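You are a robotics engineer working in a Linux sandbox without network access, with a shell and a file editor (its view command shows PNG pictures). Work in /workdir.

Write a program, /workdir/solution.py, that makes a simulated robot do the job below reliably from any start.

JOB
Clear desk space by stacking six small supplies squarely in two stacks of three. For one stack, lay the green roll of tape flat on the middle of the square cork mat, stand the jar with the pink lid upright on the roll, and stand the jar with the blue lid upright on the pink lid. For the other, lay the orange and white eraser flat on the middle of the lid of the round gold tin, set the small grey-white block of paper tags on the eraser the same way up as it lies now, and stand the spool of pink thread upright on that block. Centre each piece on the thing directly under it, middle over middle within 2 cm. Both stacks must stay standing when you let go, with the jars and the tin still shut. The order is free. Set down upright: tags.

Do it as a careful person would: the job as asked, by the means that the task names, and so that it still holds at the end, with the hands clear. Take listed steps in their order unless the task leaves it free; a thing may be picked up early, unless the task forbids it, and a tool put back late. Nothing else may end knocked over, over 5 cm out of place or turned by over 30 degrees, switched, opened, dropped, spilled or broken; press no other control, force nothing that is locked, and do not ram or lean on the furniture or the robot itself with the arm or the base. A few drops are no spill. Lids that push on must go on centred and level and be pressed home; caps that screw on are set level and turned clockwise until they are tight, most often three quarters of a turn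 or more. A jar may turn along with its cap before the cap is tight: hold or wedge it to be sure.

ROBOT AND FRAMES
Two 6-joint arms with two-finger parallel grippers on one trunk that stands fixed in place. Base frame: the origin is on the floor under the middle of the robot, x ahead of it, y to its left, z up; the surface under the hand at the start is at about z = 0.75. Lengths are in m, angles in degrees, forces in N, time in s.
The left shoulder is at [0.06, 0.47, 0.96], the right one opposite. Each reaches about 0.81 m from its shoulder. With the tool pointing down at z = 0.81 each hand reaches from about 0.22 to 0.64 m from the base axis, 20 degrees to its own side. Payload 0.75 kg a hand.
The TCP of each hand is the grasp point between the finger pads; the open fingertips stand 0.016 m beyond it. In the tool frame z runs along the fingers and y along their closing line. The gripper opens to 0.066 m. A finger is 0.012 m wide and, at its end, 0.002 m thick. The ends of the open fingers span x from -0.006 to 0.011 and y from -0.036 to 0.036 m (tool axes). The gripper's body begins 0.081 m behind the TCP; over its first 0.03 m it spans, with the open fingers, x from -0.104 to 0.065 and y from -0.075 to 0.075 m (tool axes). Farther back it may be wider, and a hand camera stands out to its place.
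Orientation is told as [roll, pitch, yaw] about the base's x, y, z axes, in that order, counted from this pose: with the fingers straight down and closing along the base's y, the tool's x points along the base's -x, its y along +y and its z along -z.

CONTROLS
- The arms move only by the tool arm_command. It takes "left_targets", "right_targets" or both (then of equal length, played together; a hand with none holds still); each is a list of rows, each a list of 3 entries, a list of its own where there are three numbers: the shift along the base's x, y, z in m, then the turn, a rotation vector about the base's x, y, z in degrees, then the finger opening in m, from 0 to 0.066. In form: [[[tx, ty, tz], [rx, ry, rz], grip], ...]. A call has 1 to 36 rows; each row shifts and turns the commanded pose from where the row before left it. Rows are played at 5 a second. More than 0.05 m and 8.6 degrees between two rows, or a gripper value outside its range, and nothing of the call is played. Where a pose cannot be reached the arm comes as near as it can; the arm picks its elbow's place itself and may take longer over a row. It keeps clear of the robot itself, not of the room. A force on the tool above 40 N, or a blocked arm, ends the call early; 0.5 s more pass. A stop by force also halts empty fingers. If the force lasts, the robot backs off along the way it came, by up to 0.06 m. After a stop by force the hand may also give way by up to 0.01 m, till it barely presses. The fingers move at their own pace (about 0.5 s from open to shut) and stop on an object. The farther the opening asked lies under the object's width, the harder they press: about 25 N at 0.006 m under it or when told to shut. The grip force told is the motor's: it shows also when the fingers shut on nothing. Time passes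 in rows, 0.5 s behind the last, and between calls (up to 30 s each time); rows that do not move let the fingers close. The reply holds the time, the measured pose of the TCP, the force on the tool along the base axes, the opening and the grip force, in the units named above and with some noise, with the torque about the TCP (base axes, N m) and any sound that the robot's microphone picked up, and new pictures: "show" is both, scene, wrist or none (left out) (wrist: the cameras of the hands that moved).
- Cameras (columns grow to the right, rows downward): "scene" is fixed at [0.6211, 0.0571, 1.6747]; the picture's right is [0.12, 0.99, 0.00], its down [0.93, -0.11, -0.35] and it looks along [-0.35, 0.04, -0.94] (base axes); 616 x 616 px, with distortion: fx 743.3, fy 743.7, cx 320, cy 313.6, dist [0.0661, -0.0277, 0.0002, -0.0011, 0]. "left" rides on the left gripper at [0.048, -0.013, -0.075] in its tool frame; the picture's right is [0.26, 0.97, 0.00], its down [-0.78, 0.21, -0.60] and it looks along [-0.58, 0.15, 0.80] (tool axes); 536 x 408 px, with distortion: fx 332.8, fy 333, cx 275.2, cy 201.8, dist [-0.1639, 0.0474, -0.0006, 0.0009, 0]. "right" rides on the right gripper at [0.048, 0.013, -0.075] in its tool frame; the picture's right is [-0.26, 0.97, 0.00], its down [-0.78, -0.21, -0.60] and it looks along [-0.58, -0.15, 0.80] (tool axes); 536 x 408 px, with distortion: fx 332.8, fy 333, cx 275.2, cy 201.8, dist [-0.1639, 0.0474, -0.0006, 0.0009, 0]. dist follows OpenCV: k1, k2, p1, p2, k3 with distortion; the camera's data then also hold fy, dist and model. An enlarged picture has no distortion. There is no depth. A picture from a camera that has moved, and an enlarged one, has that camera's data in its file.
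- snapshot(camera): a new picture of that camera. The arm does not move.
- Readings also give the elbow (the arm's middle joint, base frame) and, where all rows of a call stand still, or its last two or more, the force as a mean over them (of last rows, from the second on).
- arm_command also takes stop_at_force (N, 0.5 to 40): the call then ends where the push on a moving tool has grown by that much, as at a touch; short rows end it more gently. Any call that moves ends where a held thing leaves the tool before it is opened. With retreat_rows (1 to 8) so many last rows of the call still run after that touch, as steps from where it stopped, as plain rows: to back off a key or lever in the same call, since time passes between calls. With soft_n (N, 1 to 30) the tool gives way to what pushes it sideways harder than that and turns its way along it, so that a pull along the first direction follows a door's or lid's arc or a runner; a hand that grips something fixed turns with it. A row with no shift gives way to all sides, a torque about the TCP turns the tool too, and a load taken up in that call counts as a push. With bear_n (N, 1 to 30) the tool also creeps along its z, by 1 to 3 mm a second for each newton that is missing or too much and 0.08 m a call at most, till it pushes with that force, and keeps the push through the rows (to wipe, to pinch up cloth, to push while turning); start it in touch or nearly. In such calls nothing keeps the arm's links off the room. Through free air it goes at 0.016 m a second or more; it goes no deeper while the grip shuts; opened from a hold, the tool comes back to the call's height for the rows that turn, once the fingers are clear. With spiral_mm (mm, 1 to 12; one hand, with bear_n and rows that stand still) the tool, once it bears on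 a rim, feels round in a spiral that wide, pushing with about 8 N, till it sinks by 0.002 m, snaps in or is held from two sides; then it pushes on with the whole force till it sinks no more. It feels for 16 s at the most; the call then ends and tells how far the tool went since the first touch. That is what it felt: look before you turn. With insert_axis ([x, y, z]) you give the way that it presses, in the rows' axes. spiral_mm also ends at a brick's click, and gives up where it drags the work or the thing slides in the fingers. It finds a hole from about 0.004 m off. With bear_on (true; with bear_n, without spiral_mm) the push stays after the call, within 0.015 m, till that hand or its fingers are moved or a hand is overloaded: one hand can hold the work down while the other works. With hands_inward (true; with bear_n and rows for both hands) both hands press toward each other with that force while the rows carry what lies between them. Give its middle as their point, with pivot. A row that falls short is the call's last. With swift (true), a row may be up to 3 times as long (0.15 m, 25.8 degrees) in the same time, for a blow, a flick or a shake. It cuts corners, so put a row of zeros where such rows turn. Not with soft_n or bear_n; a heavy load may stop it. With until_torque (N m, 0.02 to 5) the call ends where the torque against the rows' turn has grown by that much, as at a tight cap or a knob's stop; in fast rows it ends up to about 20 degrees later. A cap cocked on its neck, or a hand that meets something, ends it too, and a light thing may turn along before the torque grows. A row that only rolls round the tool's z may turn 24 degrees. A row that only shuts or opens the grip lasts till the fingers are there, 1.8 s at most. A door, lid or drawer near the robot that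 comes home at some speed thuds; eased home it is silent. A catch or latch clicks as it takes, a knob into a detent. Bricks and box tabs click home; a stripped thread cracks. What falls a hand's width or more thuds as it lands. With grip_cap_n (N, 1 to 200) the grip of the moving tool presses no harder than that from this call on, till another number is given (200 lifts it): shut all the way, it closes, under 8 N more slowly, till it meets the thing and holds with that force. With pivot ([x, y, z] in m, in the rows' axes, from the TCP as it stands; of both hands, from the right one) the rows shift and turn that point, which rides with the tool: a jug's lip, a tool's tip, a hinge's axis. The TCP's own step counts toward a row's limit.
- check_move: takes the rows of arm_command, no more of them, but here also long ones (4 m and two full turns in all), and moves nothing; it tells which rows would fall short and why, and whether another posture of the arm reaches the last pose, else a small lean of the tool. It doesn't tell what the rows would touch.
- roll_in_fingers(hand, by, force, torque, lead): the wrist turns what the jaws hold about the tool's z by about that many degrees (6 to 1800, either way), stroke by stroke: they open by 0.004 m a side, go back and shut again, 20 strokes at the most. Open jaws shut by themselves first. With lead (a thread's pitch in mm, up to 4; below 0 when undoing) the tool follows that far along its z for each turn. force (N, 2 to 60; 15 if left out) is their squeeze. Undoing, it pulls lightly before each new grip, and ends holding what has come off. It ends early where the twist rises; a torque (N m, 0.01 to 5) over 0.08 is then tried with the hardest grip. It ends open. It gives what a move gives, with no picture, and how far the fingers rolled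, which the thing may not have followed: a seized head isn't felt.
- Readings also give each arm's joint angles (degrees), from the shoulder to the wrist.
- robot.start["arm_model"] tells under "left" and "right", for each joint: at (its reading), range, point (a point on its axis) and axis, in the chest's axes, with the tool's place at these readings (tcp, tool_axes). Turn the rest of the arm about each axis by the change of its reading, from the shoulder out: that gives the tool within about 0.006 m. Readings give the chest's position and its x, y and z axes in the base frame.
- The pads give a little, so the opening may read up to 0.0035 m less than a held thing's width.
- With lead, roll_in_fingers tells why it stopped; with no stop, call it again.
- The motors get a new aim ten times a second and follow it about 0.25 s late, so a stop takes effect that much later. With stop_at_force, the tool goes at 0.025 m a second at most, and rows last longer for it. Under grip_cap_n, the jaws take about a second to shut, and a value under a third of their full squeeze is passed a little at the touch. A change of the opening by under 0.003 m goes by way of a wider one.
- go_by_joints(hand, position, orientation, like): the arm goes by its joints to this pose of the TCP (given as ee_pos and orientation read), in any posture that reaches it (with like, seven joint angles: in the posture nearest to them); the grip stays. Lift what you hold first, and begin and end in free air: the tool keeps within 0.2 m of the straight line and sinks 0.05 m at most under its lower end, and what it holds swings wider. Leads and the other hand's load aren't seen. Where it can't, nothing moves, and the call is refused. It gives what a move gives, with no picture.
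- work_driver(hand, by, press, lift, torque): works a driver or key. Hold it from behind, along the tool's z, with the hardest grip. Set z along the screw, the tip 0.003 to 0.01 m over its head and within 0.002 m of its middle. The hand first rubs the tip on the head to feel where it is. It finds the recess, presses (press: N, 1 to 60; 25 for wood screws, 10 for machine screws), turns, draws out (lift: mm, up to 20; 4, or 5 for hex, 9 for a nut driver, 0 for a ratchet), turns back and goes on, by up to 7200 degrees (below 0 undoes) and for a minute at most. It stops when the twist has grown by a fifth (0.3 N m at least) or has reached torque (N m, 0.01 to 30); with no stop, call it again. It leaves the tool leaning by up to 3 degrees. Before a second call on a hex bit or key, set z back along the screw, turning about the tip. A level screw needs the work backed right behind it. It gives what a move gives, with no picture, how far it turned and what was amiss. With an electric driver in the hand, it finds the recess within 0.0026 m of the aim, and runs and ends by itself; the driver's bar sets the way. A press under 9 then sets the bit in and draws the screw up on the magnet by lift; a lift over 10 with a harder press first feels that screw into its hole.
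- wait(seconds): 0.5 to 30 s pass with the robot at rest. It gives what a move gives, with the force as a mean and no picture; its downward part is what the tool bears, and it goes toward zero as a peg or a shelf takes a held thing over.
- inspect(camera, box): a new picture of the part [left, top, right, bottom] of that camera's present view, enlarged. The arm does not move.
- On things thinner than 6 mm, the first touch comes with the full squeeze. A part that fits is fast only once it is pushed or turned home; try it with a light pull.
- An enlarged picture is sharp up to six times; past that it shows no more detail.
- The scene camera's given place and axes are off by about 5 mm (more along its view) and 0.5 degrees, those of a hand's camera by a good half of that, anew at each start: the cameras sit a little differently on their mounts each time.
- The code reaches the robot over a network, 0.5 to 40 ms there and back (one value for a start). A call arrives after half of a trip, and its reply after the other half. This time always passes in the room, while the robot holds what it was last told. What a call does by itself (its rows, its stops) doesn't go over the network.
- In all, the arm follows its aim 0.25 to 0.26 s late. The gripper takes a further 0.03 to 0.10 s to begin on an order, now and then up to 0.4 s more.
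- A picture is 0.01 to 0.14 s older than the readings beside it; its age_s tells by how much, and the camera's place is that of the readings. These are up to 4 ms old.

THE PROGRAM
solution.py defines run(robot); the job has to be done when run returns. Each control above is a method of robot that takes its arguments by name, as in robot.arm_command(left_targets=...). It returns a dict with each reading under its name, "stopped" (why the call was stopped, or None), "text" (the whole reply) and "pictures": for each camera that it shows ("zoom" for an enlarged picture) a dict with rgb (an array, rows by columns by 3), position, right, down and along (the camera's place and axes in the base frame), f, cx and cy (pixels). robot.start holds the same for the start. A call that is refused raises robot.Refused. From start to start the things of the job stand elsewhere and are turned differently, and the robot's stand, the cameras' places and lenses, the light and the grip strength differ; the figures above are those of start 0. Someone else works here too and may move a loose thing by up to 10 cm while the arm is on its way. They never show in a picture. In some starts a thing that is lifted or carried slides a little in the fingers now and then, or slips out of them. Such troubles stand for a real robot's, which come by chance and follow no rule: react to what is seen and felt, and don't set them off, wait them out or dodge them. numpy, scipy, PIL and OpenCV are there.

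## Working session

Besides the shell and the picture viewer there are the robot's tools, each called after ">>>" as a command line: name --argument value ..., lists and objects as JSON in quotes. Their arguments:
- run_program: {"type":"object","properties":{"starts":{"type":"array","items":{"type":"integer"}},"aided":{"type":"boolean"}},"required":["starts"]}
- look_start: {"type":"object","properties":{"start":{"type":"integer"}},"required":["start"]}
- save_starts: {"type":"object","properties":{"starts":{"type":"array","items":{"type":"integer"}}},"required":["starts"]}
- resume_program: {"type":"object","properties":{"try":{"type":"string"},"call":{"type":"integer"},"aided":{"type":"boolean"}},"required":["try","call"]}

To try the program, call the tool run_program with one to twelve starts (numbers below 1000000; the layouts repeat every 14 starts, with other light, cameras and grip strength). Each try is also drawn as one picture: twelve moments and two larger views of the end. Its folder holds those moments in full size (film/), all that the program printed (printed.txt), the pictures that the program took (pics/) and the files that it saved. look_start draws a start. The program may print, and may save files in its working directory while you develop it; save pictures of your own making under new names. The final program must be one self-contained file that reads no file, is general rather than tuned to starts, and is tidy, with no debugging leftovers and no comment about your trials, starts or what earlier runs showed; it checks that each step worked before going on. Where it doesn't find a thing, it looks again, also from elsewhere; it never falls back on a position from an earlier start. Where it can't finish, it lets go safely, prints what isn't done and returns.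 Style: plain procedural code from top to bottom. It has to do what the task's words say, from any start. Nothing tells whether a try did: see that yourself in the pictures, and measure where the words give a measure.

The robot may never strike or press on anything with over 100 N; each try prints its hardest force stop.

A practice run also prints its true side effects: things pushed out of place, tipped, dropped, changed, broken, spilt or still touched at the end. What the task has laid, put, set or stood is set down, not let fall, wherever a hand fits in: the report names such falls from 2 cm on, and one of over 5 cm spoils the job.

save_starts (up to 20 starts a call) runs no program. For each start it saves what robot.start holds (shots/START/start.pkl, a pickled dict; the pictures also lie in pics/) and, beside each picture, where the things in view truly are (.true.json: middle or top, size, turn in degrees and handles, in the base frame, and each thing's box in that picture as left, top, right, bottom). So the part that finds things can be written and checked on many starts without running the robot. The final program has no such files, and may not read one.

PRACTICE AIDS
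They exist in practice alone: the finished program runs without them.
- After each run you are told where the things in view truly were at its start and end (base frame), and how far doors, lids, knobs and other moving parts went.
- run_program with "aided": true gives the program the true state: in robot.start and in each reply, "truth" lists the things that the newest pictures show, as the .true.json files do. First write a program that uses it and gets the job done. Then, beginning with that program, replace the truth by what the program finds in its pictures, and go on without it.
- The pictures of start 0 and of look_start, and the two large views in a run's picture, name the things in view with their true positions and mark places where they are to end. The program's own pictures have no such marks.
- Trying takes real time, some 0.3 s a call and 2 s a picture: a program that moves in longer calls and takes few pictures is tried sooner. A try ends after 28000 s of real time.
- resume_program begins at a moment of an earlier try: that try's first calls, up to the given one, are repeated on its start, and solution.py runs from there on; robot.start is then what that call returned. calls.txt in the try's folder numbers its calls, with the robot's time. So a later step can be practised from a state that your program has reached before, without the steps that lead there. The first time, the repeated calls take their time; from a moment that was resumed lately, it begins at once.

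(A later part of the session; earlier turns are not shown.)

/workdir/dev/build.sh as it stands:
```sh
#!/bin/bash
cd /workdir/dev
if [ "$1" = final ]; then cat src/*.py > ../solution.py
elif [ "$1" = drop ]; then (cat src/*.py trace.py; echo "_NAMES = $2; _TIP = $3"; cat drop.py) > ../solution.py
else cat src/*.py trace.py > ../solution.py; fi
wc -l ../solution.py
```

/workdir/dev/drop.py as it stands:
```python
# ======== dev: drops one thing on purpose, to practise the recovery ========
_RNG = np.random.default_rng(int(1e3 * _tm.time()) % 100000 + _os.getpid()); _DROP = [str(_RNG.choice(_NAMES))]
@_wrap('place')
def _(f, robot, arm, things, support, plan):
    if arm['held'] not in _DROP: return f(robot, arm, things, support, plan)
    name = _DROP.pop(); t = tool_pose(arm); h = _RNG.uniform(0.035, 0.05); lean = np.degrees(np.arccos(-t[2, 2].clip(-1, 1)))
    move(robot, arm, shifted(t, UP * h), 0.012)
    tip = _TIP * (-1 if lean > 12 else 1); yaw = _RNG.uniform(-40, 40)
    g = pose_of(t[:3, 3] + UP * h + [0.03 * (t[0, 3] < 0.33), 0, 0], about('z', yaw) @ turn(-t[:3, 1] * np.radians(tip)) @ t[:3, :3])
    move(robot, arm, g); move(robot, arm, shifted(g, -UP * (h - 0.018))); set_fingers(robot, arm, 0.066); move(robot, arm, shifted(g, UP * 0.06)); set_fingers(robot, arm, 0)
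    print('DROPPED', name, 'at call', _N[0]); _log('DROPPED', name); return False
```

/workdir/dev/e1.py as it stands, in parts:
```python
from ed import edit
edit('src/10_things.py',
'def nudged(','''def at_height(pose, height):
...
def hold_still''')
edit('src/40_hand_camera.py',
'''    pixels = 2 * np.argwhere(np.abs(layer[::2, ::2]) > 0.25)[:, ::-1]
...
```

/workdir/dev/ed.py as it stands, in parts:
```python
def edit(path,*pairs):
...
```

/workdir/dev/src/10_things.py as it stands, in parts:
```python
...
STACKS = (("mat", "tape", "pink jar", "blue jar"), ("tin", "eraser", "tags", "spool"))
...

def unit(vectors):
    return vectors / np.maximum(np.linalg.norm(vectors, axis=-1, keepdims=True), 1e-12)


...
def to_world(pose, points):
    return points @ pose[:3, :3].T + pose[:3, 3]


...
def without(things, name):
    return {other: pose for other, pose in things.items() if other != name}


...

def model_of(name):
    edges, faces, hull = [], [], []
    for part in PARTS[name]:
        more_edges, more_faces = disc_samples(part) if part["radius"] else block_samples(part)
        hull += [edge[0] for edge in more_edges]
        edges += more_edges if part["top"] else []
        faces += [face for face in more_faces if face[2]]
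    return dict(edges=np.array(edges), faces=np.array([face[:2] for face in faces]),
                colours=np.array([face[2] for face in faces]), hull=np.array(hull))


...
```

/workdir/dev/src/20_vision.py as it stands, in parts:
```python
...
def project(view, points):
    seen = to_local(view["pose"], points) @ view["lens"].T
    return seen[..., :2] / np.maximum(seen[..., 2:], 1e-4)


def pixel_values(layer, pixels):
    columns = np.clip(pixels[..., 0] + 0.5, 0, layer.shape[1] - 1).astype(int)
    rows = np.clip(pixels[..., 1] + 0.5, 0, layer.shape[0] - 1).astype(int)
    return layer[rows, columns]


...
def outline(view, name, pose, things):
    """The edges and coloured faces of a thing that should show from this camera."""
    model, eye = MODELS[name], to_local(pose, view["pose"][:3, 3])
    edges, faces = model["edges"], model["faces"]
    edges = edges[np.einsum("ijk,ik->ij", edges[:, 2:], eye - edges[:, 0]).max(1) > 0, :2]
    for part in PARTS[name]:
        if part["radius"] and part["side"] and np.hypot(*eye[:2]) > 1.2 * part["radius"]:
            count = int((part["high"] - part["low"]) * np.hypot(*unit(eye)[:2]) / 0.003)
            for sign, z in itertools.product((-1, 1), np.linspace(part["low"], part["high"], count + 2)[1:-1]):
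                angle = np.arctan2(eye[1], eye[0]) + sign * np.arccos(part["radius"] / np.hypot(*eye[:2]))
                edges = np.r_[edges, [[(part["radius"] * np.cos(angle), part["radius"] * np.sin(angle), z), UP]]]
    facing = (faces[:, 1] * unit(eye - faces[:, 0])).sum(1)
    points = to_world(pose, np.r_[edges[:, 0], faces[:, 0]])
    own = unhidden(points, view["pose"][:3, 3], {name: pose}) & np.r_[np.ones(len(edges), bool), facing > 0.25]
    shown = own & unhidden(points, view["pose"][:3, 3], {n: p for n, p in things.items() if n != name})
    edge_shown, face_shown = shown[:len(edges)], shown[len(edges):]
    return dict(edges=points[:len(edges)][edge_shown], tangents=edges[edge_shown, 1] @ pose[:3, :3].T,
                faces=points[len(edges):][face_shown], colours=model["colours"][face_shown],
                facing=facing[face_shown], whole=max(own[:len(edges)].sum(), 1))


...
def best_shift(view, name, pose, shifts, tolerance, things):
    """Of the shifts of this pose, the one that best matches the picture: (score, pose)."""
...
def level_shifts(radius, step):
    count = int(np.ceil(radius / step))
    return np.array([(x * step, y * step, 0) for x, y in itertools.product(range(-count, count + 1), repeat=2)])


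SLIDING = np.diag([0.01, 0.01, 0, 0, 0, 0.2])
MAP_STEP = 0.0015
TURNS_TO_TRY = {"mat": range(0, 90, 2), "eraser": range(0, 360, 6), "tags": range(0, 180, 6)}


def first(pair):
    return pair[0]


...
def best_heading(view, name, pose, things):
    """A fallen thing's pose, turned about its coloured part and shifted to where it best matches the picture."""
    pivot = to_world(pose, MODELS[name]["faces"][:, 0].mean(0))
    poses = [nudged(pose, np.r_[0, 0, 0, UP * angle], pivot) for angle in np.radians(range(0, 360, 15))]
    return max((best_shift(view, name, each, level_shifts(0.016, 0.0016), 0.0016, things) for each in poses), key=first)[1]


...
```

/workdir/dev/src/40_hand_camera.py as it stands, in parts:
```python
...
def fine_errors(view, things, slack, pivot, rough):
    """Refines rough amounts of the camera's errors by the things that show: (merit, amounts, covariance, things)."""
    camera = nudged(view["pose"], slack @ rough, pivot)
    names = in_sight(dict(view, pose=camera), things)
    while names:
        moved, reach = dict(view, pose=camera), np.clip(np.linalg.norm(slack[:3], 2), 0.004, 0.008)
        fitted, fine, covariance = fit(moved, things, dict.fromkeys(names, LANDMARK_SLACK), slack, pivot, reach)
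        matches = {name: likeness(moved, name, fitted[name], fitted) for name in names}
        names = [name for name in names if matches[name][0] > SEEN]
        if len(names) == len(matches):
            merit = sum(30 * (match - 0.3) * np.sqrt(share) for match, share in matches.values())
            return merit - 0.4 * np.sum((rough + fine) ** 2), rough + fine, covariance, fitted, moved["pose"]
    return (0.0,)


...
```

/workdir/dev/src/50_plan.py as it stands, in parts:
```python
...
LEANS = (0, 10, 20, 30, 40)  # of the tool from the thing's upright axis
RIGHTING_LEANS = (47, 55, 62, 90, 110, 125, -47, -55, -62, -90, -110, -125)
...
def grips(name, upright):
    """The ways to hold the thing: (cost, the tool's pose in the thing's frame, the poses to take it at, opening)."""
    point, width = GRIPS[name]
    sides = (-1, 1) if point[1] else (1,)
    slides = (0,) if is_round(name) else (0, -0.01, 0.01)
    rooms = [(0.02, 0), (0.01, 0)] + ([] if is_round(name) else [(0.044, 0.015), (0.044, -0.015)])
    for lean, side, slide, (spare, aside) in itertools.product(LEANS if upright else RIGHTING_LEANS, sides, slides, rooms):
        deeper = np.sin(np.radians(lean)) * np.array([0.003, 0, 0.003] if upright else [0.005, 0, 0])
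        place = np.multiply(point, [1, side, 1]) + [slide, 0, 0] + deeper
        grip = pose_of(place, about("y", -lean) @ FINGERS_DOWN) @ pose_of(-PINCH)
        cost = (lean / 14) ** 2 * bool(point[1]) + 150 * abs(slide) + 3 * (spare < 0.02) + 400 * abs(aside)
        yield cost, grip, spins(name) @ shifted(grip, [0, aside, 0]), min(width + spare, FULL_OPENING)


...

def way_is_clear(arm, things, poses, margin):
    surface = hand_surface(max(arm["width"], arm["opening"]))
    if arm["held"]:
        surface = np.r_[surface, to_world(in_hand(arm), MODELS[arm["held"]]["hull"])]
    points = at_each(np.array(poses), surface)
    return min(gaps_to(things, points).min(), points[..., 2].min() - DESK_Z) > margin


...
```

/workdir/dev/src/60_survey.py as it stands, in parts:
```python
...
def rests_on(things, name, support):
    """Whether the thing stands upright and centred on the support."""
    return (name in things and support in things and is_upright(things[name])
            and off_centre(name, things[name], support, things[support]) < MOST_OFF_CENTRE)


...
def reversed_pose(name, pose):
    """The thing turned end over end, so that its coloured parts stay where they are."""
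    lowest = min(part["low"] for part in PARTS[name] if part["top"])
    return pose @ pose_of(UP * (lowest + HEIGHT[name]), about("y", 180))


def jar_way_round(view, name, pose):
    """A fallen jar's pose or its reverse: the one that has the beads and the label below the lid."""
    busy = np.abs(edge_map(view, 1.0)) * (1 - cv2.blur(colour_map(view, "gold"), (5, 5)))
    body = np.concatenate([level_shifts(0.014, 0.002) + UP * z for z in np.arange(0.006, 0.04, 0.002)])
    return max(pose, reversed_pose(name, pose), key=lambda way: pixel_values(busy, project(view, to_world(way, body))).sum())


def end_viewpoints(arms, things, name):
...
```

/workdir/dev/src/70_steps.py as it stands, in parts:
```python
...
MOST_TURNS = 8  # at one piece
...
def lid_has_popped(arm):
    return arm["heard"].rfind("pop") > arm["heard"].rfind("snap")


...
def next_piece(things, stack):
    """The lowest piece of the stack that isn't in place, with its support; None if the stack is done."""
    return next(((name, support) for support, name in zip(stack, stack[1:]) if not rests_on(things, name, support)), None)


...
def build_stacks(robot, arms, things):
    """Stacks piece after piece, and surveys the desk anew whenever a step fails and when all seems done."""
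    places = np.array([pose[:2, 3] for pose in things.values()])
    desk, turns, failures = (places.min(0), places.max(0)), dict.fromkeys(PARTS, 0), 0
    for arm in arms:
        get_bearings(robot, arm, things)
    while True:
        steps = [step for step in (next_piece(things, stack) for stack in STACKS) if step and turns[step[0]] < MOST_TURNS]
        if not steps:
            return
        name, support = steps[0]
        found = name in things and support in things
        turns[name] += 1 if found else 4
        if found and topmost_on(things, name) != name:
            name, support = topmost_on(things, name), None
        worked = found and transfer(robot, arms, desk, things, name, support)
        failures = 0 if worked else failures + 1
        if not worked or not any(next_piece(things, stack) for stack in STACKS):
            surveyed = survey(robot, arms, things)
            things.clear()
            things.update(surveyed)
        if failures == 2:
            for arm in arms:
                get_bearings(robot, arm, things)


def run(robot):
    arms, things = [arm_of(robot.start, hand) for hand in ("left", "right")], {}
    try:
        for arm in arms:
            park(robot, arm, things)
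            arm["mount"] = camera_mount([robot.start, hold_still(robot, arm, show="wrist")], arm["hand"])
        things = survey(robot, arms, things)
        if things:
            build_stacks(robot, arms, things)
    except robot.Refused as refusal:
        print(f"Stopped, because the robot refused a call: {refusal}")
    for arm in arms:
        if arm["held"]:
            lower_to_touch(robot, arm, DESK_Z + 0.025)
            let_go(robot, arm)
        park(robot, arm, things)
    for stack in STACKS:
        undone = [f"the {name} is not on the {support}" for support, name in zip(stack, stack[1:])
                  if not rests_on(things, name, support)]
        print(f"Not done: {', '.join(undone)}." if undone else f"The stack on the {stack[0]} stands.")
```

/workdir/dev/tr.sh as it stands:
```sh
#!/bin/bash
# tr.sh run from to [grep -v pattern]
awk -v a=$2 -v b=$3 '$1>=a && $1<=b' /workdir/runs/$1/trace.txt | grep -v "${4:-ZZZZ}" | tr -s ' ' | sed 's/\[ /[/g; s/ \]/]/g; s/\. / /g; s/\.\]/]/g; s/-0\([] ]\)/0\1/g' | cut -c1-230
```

```bash
cd /workdir/dev; echo == 40; ./tr.sh 018_start40 120 145 ; echo == 34;  ./tr.sh 018_start34 26 48 ' mv '; echo == 36; ./tr.sh 018_start36 1 25 ' mv '
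```

```text
== 40
120 187.1 mv l [331.6 2.9 898.9][0 -30 -45] miss [-1.1 -0.5 1.5][-0.1 -0.2 -0.3] F [-6.3, 15.2, 0.3] 
121 187.8 LOOK l corr [-0.4 -0.8 1.1][-0.2 -0.1 -0.2] blue:0.98[-0.1 0.2] mat:0.98[-0.7 -1.6] tags:0.93[0.9 1.2] eras:0.95[0.4 1] tin:0.65[-0.2 -0.1] 0.7s
121 187.8 spot blue jar True 0.98 1.00 [0.1 0 0][0 0 0]
122 190.9 mv l [352.7 -18.1 846.9][0 -30 -45] miss [0.1 0.6 -0.2][-0.3 0.3 -0.2] F [-8.0, 13.5, 4.8] 
123 191.6 LOOK l corr [0.2 0 -0.1][0 0 0] blue:0.92[0 0.2] mat:1.00[-0.3 0] tags:0.91[0 -0.2] eras:0.96[0.1 0.1] tin:0.83[-0.1 -0.1] 0.6s
123 191.6 spot blue jar True 0.96 1.00 [0.1 0 0][0 0 -0.1]
124 194.1 mv l [352.9 -17.9 801.9][0 -30 -45.1] miss [0.5 0.8 -0.1][-0.2 0.2 0.2] F [1.8, -2.5, 4.8] 
125 194.8 LOOK l corr [0 -0.1 -0.3][0.1 0.1 0] blue:0.87[0.1 0.2] eras:0.78[0.1 -0.1] tin:0.82[0 -0.2] 0.6s
125 194.8 spot blue jar True 0.84 1.00 [0 0 0][0 0 0.2]
126 196.8 fingers 0.0 -> 46.8 22.1 [352.7 -17.4 800.9][-0.1 -29.9 -44.8]
127 197.5 spot blue jar True 0.64 0.91 [0.3 -0.5 0][0 0 0.3]
127 197.5 pick ok
128 199.2 mv l [352.7 -17.4 820.9][0 -29.9 -44.8] miss [-0.2 1.1 0][0.3 0.2 -0.2] F [-0.8, 0.5, -9.6] 
129 199.9 LOOK l corr [0.1 0.1 0.3][0 0 0] mat:0.93[-0.2 0.1] eras:0.98[0 -0.2] HELD [0 0 0][0 0 0] 2.6s
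130 205.8 !! REPLY stopped in row 8 (left hand): the held thing left the tool; the commanded pose is now the measured one | left joints allow a turn about the tool's z of: [180.0, -160.0] / heard: thud / stopped in row 8 (left han
130 205.8 mv l [386.2 79.6 924.9][0 -29.9 -45] miss [0.3 1 -0.2][0.3 0 0.3] F [0.5, -0.6, 0.2] STOPPED
130 205.8 place FAILED
130 205.8 TRANSFER blue jar FAILED 
130 205.8 SURVEY
131 206.8 mv l [386.5 80.7 950][0.2 -29.7 -44.8] miss [0.5 -2 -11.8][0.7 0.7 -0.4] F [0.1, -1.7, -8.4] 
132 212.5 mv l [280 530 1050][0 0 0] miss [-2.6 -3.5 -6.4][0.1 0 -0.2] F [-8.0, -3.1, -8.0] 
134 212.5 close_up pink jar 0.76 [441.2 127.3 774.5][0 0 29.1]
135 212.5 close_up mat 0.90 [436.1 131.4 750][0 0 -0.2]
136 212.5 close_up spool 0.98 [259.1 12.1 750][0 0 0]
137 212.5 close_up tags 1.00 [294.7 -207.3 750][0 0 89.8]
138 212.5 close_up eraser 0.91 [342.4 -102.7 750][0 0 -90.1]
139 212.5 close_up tin 0.82 [425.5 -172.9 750][0 0 0]
140 212.5 close_up blue jar 0.53 [365.7 25 774][134.5 90 0]
141 212.5 close_up blue jar 0.68 [274.1 -62.2 774][-41.3 90 0]
141 212.5 SURVEY missing []
141 212.5 TRANSFER blue jar
143 212.5 plan blue jar left [334.2 -9.5 781.8][0 28 -138.7] [266.6 138.3 795.5][0 -62 -135] 0.066
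144 244.6 mv l [313 -28.1 880][0 28 -138.7] miss [0.4 -0.9 -5.3][0.6 0.1 0.2] F [-8.6, 25.7, 0.6] 
145 245.3 mv l [313 -28.1 875.1][0 28 -138.7] miss [0.4 -0.2 -6.6][0.5 0 0.2] F [11.2, -32.3, -2.6] 
== 34
 28 65.3 LOOK l corr [1.4 1.1 -1.9][-0.1 0.1 0.3] mat:0.75[-0.4 1.1] tape:0.99[0.6 -1] blue:0.97[-0.3 0.3] tin:0.57[0 -0.4] 0.7s
 28 65.3 spot tape True 0.99 1.00 [0 0 0][0 0 0]
 30 68.9 LOOK l corr [0.1 0.2 0.1][0 0 0] mat:0.97[-0.2 -0.3] tape:0.00[0 0] 0.6s
 30 68.9 spot tape False 0.00 0.80 [0 0 0][0 0 0]
 30 68.9 pick FAILED
 30 68.9 TRANSFER tape FAILED [-173 74 0]
 30 68.9 SURVEY
 34 76.1 close_up blue jar 0.90 [408.8 18.9 750][0 0 0]
 35 76.1 close_up pink jar 0.96 [508.1 18 750][0 0 0]
 36 76.1 close_up tape 0.00 [321.1 230.4 750][0 0 0]
 37 76.1 close_up mat 1.00 [490.2 167 750][0 0 -0.4]
 38 76.1 close_up spool 0.93 [320.1 86.3 750][0 0 0]
 39 76.1 close_up tags 0.98 [409.4 -117.6 750][0 0 89.7]
 40 76.1 close_up eraser 1.00 [292.5 -15.1 750][0 0 -90.4]
 41 76.1 close_up tin 0.88 [477.9 -132.5 750][0 0 0.5]
 42 76.1 close_up tape 0.98 [333.6 174.7 750][0 0 0]
 42 76.1 SURVEY missing []
 42 76.1 TRANSFER tape
 44 76.1 plan tape left [311.3 165 771.7][0 0 -75] [471.2 151.8 777.2][0 0 -60] 0.034
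 47 85.7 LOOK l corr [0.1 -0.6 -0.5][0.1 0.1 -0.1] blue:0.99[0.3 -0.6] pink:0.67[0.1 0] mat:0.89[-0.6 0.7] spoo:0.79[0.2 -0.3] tags:0.93[-0.2 0.4] eras:0.73[-0.2 0.5] tin:0.54[0.1 -0.3] tape:0.97[0.3 -0.2] 0.9s
 47 85.7 spot tape True 0.97 1.00 [0.1 0 0][0 0 0]
== 36
 4 11.2 SURVEY
 6 11.2 close_up mat 0.68 [465.5 175.1 750][0 0 1.8]
 7 11.2 close_up mat 0.44 [465.4 145.9 750][0 0 1.7]
 8 11.2 close_up mat 0.45 [449.2 174.5 750][0 0 1.8]
 9 11.2 close_up mat 0.24 [195.2 -164.4 750][0 0 0.4]
 10 11.2 close_up mat 0.41 [487.5 175.8 750][0 0 1.8]
 11 11.2 close_up tape 0.98 [336.3 340.3 750][0 0 0]
 12 11.2 close_up pink jar 0.85 [502.8 34.7 750][0 0 0]
 13 11.2 close_up blue jar 0.92 [403.9 33.9 750][0 0 0]
 14 11.2 close_up tin 0.78 [474.2 -114.5 750][0 0 6.5]
 15 11.2 close_up eraser 0.99 [354.9 -188.1 750][0 0 -89.8]
 16 11.2 close_up tags 0.94 [385 -90.3 750][0 0 89.8]
 17 11.2 close_up spool 0.87 [304.2 115.6 750][0 0 0]
 17 11.2 SURVEY missing []
 19 36.5 LOOK l corr [-4.6 3.2 -1.2][-0.7 -2.2 1.8] mat:0.81[-0.2 0.8] tape:0.98[0 1.3] pink:0.82[0.7 -1.1] blue:0.92[0.2 -0.9] spoo:0.75[-0.3 -0.1] 0.7s
 21 41.0 LOOK l corr [-1 -1.2 -0.7][0.7 0 0.2] mat:0.99[0.4 1] pink:0.87[0 -0.3] blue:0.94[-0.3 0] tin:0.64[0.3 -1.3] eras:0.75[-0.1 1] tags:0.89[0 -0.5] spoo:0.48[-0.1 0] 0.8s
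 24 51.1 LOOK r corr [1.3 10.4 -0.9][-0.7 0.6 2.9] pink:0.98[-0.1 -0.5] tin:0.59[-0.3 0.8] eras:0.69[-0.2 -1.3] tags:0.90[0.5 0.8] 0.6s
```

```bash
cd /workdir/dev; cp -r src src_bak_018; ./build.sh final; python3 -m pyflakes ../solution.py 2>&1 | head; python3 -m pycodestyle --max-line-length=120 ../solution.py 2>&1 | head -30; awk 'length>120{print FILENAME":"FNR": "length}' src/*.py; cat ed.py
python3 - <<'E'
import ast,re
s=open('/workdir/solution.py').read(); t=ast.parse(s)
for n in t.body:
    names=[n.name] if isinstance(n,ast.FunctionDef) else [x.id for x in getattr(n,'targets',[]) if isinstance(x,ast.Name)]
    for k in names:
        if len(re.findall(r'\b'+k+r'\b',s))<2: print('unused',k)
    if isinstance(n,ast.FunctionDef):
        used={x.id for x in ast.walk(n) if isinstance(x,ast.Name) and isinstance(x.ctx,ast.Load)}
        for a in n.args.args:
            if a.arg not in used: print('unused arg',n.name,a.arg)
        for x in ast.walk(n):
            if isinstance(x,ast.Name) and isinstance(x.ctx,ast.Store) and x.id not in used and x.id!='_': print('unused var',n.name,x.id)
        if not ast.get_docstring(n) and n.end_lineno-n.lineno>2: print('nodoc',n.name,n.end_lineno-n.lineno)
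E
```

```text
1473 ../solution.py
python3.13: No module named pyflakes
python3.13: No module named pycodestyle
src/20_vision.py:272: 123
src/50_plan.py:78: 123
src/60_survey.py:66: 125
src/70_steps.py:167: 122
src/70_steps.py:183: 122
def edit(path,*pairs):
    p='/workdir/dev/'+path; s=open(p).read()
    for a,b in zip(pairs[::2],pairs[1::2]):
        if isinstance(a,tuple):
            i=s.index(a[0]); j=s.index(a[1],i) if a[1] else len(s); s=s[:i]+b+s[j:]
        else:
            assert s.count(a)==1,(path,s.count(a),a); s=s.replace(a,b)
    open(p,'w').write(s)
nodoc pose_of 3
nodoc model_of 8
nodoc pixel_values 3
nodoc way_is_clear 5
nodoc run 19
```

```bash
cd /workdir/dev; python3 - <<'E'
from ed import edit
edit('src/20_vision.py',
'''    return max((best_shift(view, name, each, level_shifts(0.016, 0.0016), 0.0016, things) for each in poses), key=first)[1]
''','''    shifts = level_shifts(0.016, 0.0016)
    return max((best_shift(view, name, each, shifts, 0.0016, things) for each in poses), key=first)[1]
''',
'''{n: p for n, p in things.items() if n != name})''','''without(things, name))''',
'''SLIDING = np.diag([0.01, 0.01, 0, 0, 0, 0.2])
MAP_STEP = 0.0015
TURNS_TO_TRY = {"mat": range(0, 90, 2), "eraser": range(0, 360, 6), "tags": range(0, 180, 6)}


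def first(pair):
    return pair[0]
''','''# ---------------------------------------------------------------- searching a picture

SLIDING = np.diag([0.01, 0.01, 0, 0, 0, 0.2])  # the slack of a thing that rests on a level surface
MAP_STEP = 0.0015
TURNS_TO_TRY = {"mat": range(0, 90, 2), "eraser": range(0, 360, 6), "tags": range(0, 180, 6)}
''')
edit('src/10_things.py',
'''def unit(vectors):''','''def first(entries):
    return entries[0]


def unit(vectors):''',
'''def model_of(name):
''','''def model_of(name):
    """Samples of the thing's visible edges and coloured faces, and points round its whole body."""
''')
edit('src/40_hand_camera.py',
'''    """Refines rough amounts of the camera's errors by the things that show: (merit, amounts, covariance, things)."""
''','''    """Refines rough amounts of the camera's errors by the things that show.

    Returns the fit's merit, the amounts, their covariance, the things and the camera's pose; the merit alone if
    nothing shows.
    """
''')
s=open('src/40_hand_camera.py').read().rstrip('\n')+'\n\n\n'; open('src/40_hand_camera.py','w').write(s)
s=open('src/50_plan.py').read().lstrip('\n'); open('src/50_plan.py','w').write(s)
edit('src/50_plan.py',
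'''    for lean, side, slide, (spare, aside) in itertools.product(LEANS if upright else RIGHTING_LEANS, sides, slides, rooms):
''','''    for lean, side, slide, (spare, aside) in itertools.product(leans, sides, slides, rooms):
''',
'''    sides = (-1, 1) if point[1] else (1,)
''','''    leans = LEANS if upright else RIGHTING_LEANS
    sides = (-1, 1) if point[1] else (1,)
''',
'''def way_is_clear(arm, things, poses, margin):
''','''def way_is_clear(arm, things, poses, margin):
    """Whether the hand, with what it holds, keeps the margin from the things and the desk at all these poses."""
''')
edit('src/60_survey.py',
'''    return max(pose, reversed_pose(name, pose), key=lambda way: pixel_values(busy, project(view, to_world(way, body))).sum())
''','''    return max(pose, reversed_pose(name, pose),
               key=lambda way: pixel_values(busy, project(view, to_world(way, body))).sum())
''')
edit('src/70_steps.py',
'''    return next(((name, support) for support, name in zip(stack, stack[1:]) if not rests_on(things, name, support)), None)
''','''    return next((pair for pair in zip(stack[1:], stack) if not rests_on(things, *pair)), None)
''',
'''        steps = [step for step in (next_piece(things, stack) for stack in STACKS) if step and turns[step[0]] < MOST_TURNS]
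''','''        steps = [next_piece(things, stack) for stack in STACKS]
        steps = [step for step in steps if step and turns[step[0]] < MOST_TURNS]
''',
'''def run(robot):
''','''def run(robot):
    """Finds the things, builds both stacks, takes the hands away and tells how the job stands."""
''',
'''        print(f"Not done: {', '.join(undone)}." if undone else f"The stack on the {stack[0]} stands.")
''','''        print(f"Not done: {', '.join(undone)}." if undone else f"The stack on the {stack[0]} stands.")
    if any(lid_has_popped(arm) for arm in arms):
        print("Not done: a lid was heard to pop and not to snap shut again.")
''')
E
tail -c 200 src/70_steps.py | cat -A | tail -4; ./build.sh final; python3 -c "
import re
s=open('/workdir/solution.py').read(); compile(s,'s','exec')
print([m.start() for m in re.finditer(r'\n\n\n\n',s)], [s[m.end():m.end()+60] for m in re.finditer(r'[^\n]\n\n?(?=def |# ---)',s)], max(map(len,s.split('\n'))))
"; cat drop.py; grep -l 'pop' ../runs/01[4-8]*/trace.txt
```

```text
'.join(undone)}." if undone else f"The stack on the {stack[0]} stands.")$
    if any(lid_has_popped(arm) for arm in arms):$
        print("Not done: a lid was heard to pop and not to snap shut again.")$
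1487 ../solution.py
[] ['# ----------------------------------------------------------', 'def first(entries):\n    return entries[0]\n\n\ndef unit(vectors', 'def view_of(picture):\n    """A picture freed of distortion, ', '# ----------------------------------------------------------'] 120
# ======== dev: drops one thing on purpose, to practise the recovery ========
_RNG = np.random.default_rng(int(1e3 * _tm.time()) % 100000 + _os.getpid()); _DROP = [str(_RNG.choice(_NAMES))]
@_wrap('place')
def _(f, robot, arm, things, support, plan):
    if arm['held'] not in _DROP: return f(robot, arm, things, support, plan)
    name = _DROP.pop(); t = tool_pose(arm); h = _RNG.uniform(0.035, 0.05); lean = np.degrees(np.arccos(-t[2, 2].clip(-1, 1)))
    move(robot, arm, shifted(t, UP * h), 0.012)
    tip = _TIP * (-1 if lean > 12 else 1); yaw = _RNG.uniform(-40, 40)
    g = pose_of(t[:3, 3] + UP * h + [0.03 * (t[0, 3] < 0.33), 0, 0], about('z', yaw) @ turn(-t[:3, 1] * np.radians(tip)) @ t[:3, :3])
    move(robot, arm, g); move(robot, arm, shifted(g, -UP * (h - 0.018))); set_fingers(robot, arm, 0.066); move(robot, arm, shifted(g, UP * 0.06)); set_fingers(robot, arm, 0)
    print('DROPPED', name, 'at call', _N[0]); _log('DROPPED', name); return False
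../runs/014_start28/trace.txt
../runs/017_start28/trace.txt
../runs/017_start7/trace.txt
```

```bash
cd /workdir/dev; grep -n -B3 -A1 '^# ----' ../solution.py | cut -c1-100; grep -h 'heard' ../runs/017_start28/trace.txt ../runs/017_start7/trace.txt ../runs/014_start28/trace.txt | cut -c1-200
```

```text
11-from scipy.linalg import block_diag
12-from scipy.spatial.transform import Rotation
13-
14:# ---------------------------------------------------------------- the things
15-
--
46-HEIGHT = {name: max(part["high"] for part in parts) for name, parts in PARTS.items()}
47-
48-
49:# ---------------------------------------------------------------- geometry
50-
--
210-MODELS = {name: model_of(name) for name in PARTS}
211-
212-
213:# ---------------------------------------------------------------- pictures
214-
--
430-    return np.array([(x * step, y * step, 0) for x, y in itertools.product(range(-count, count +
431-
432-
433:# ---------------------------------------------------------------- searching a picture
434-
--
505-            found.append(rated(view, name, pose, things, 0.003, 0.7))
506-    return sorted(found, key=first, reverse=True)
507-
508:# ---------------------------------------------------------------- the arms
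509-
--
664-    hold_still(robot, arm, rows)
665-
666-
667:# ---------------------------------------------------------------- the hand cameras
668-
--
859-    return True
860-
861-
862:# ---------------------------------------------------------------- planning
863-
--
1089-    return max(choices, key=first)[1]
1090-
1091-
1092:# ---------------------------------------------------------------- finding the things
1093-
--
1261-    return things
1262-
1263-
1264:# ---------------------------------------------------------------- the job
1265-
189 283.8 !! REPLY None | right joints allow a turn about the tool's z of: [210.0, -130.0] / heard: pop
193 287.2 !! REPLY None | right joints allow a turn about the tool's z of: [210.0, -140.0] / heard: snap
211 306.5 !! REPLY None | right joints allow a turn about the tool's z of: [190.0, -160.0] / heard: pop
214 309.1 !! REPLY None | right joints allow a turn about the tool's z of: [190.0, -160.0] / heard: snap
173 276.2 !! REPLY None | right joints allow a turn about the tool's z of: [210.0, -130.0] / heard: pop
174 277.0 !! REPLY None | right joints allow a turn about the tool's z of: [210.0, -130.0] / heard: snap
```

```bash
cd /workdir/dev; python3 - <<'E'
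import glob
fs=sorted(glob.glob('src/*.py'))
for f in fs:
    s=open(f).read().strip('\n')+('\n' if f==fs[-1] else '\n\n\n'); open(f,'w').write(s)
E
./build.sh final; grep -n 'truth\|open(\|pickle' ../solution.py; python3 -c "import sys; sys.path.insert(0,'/workdir'); import solution; print('ok')"; rm -rf ../__pycache__
```

```text
1488 ../solution.py
ok
```

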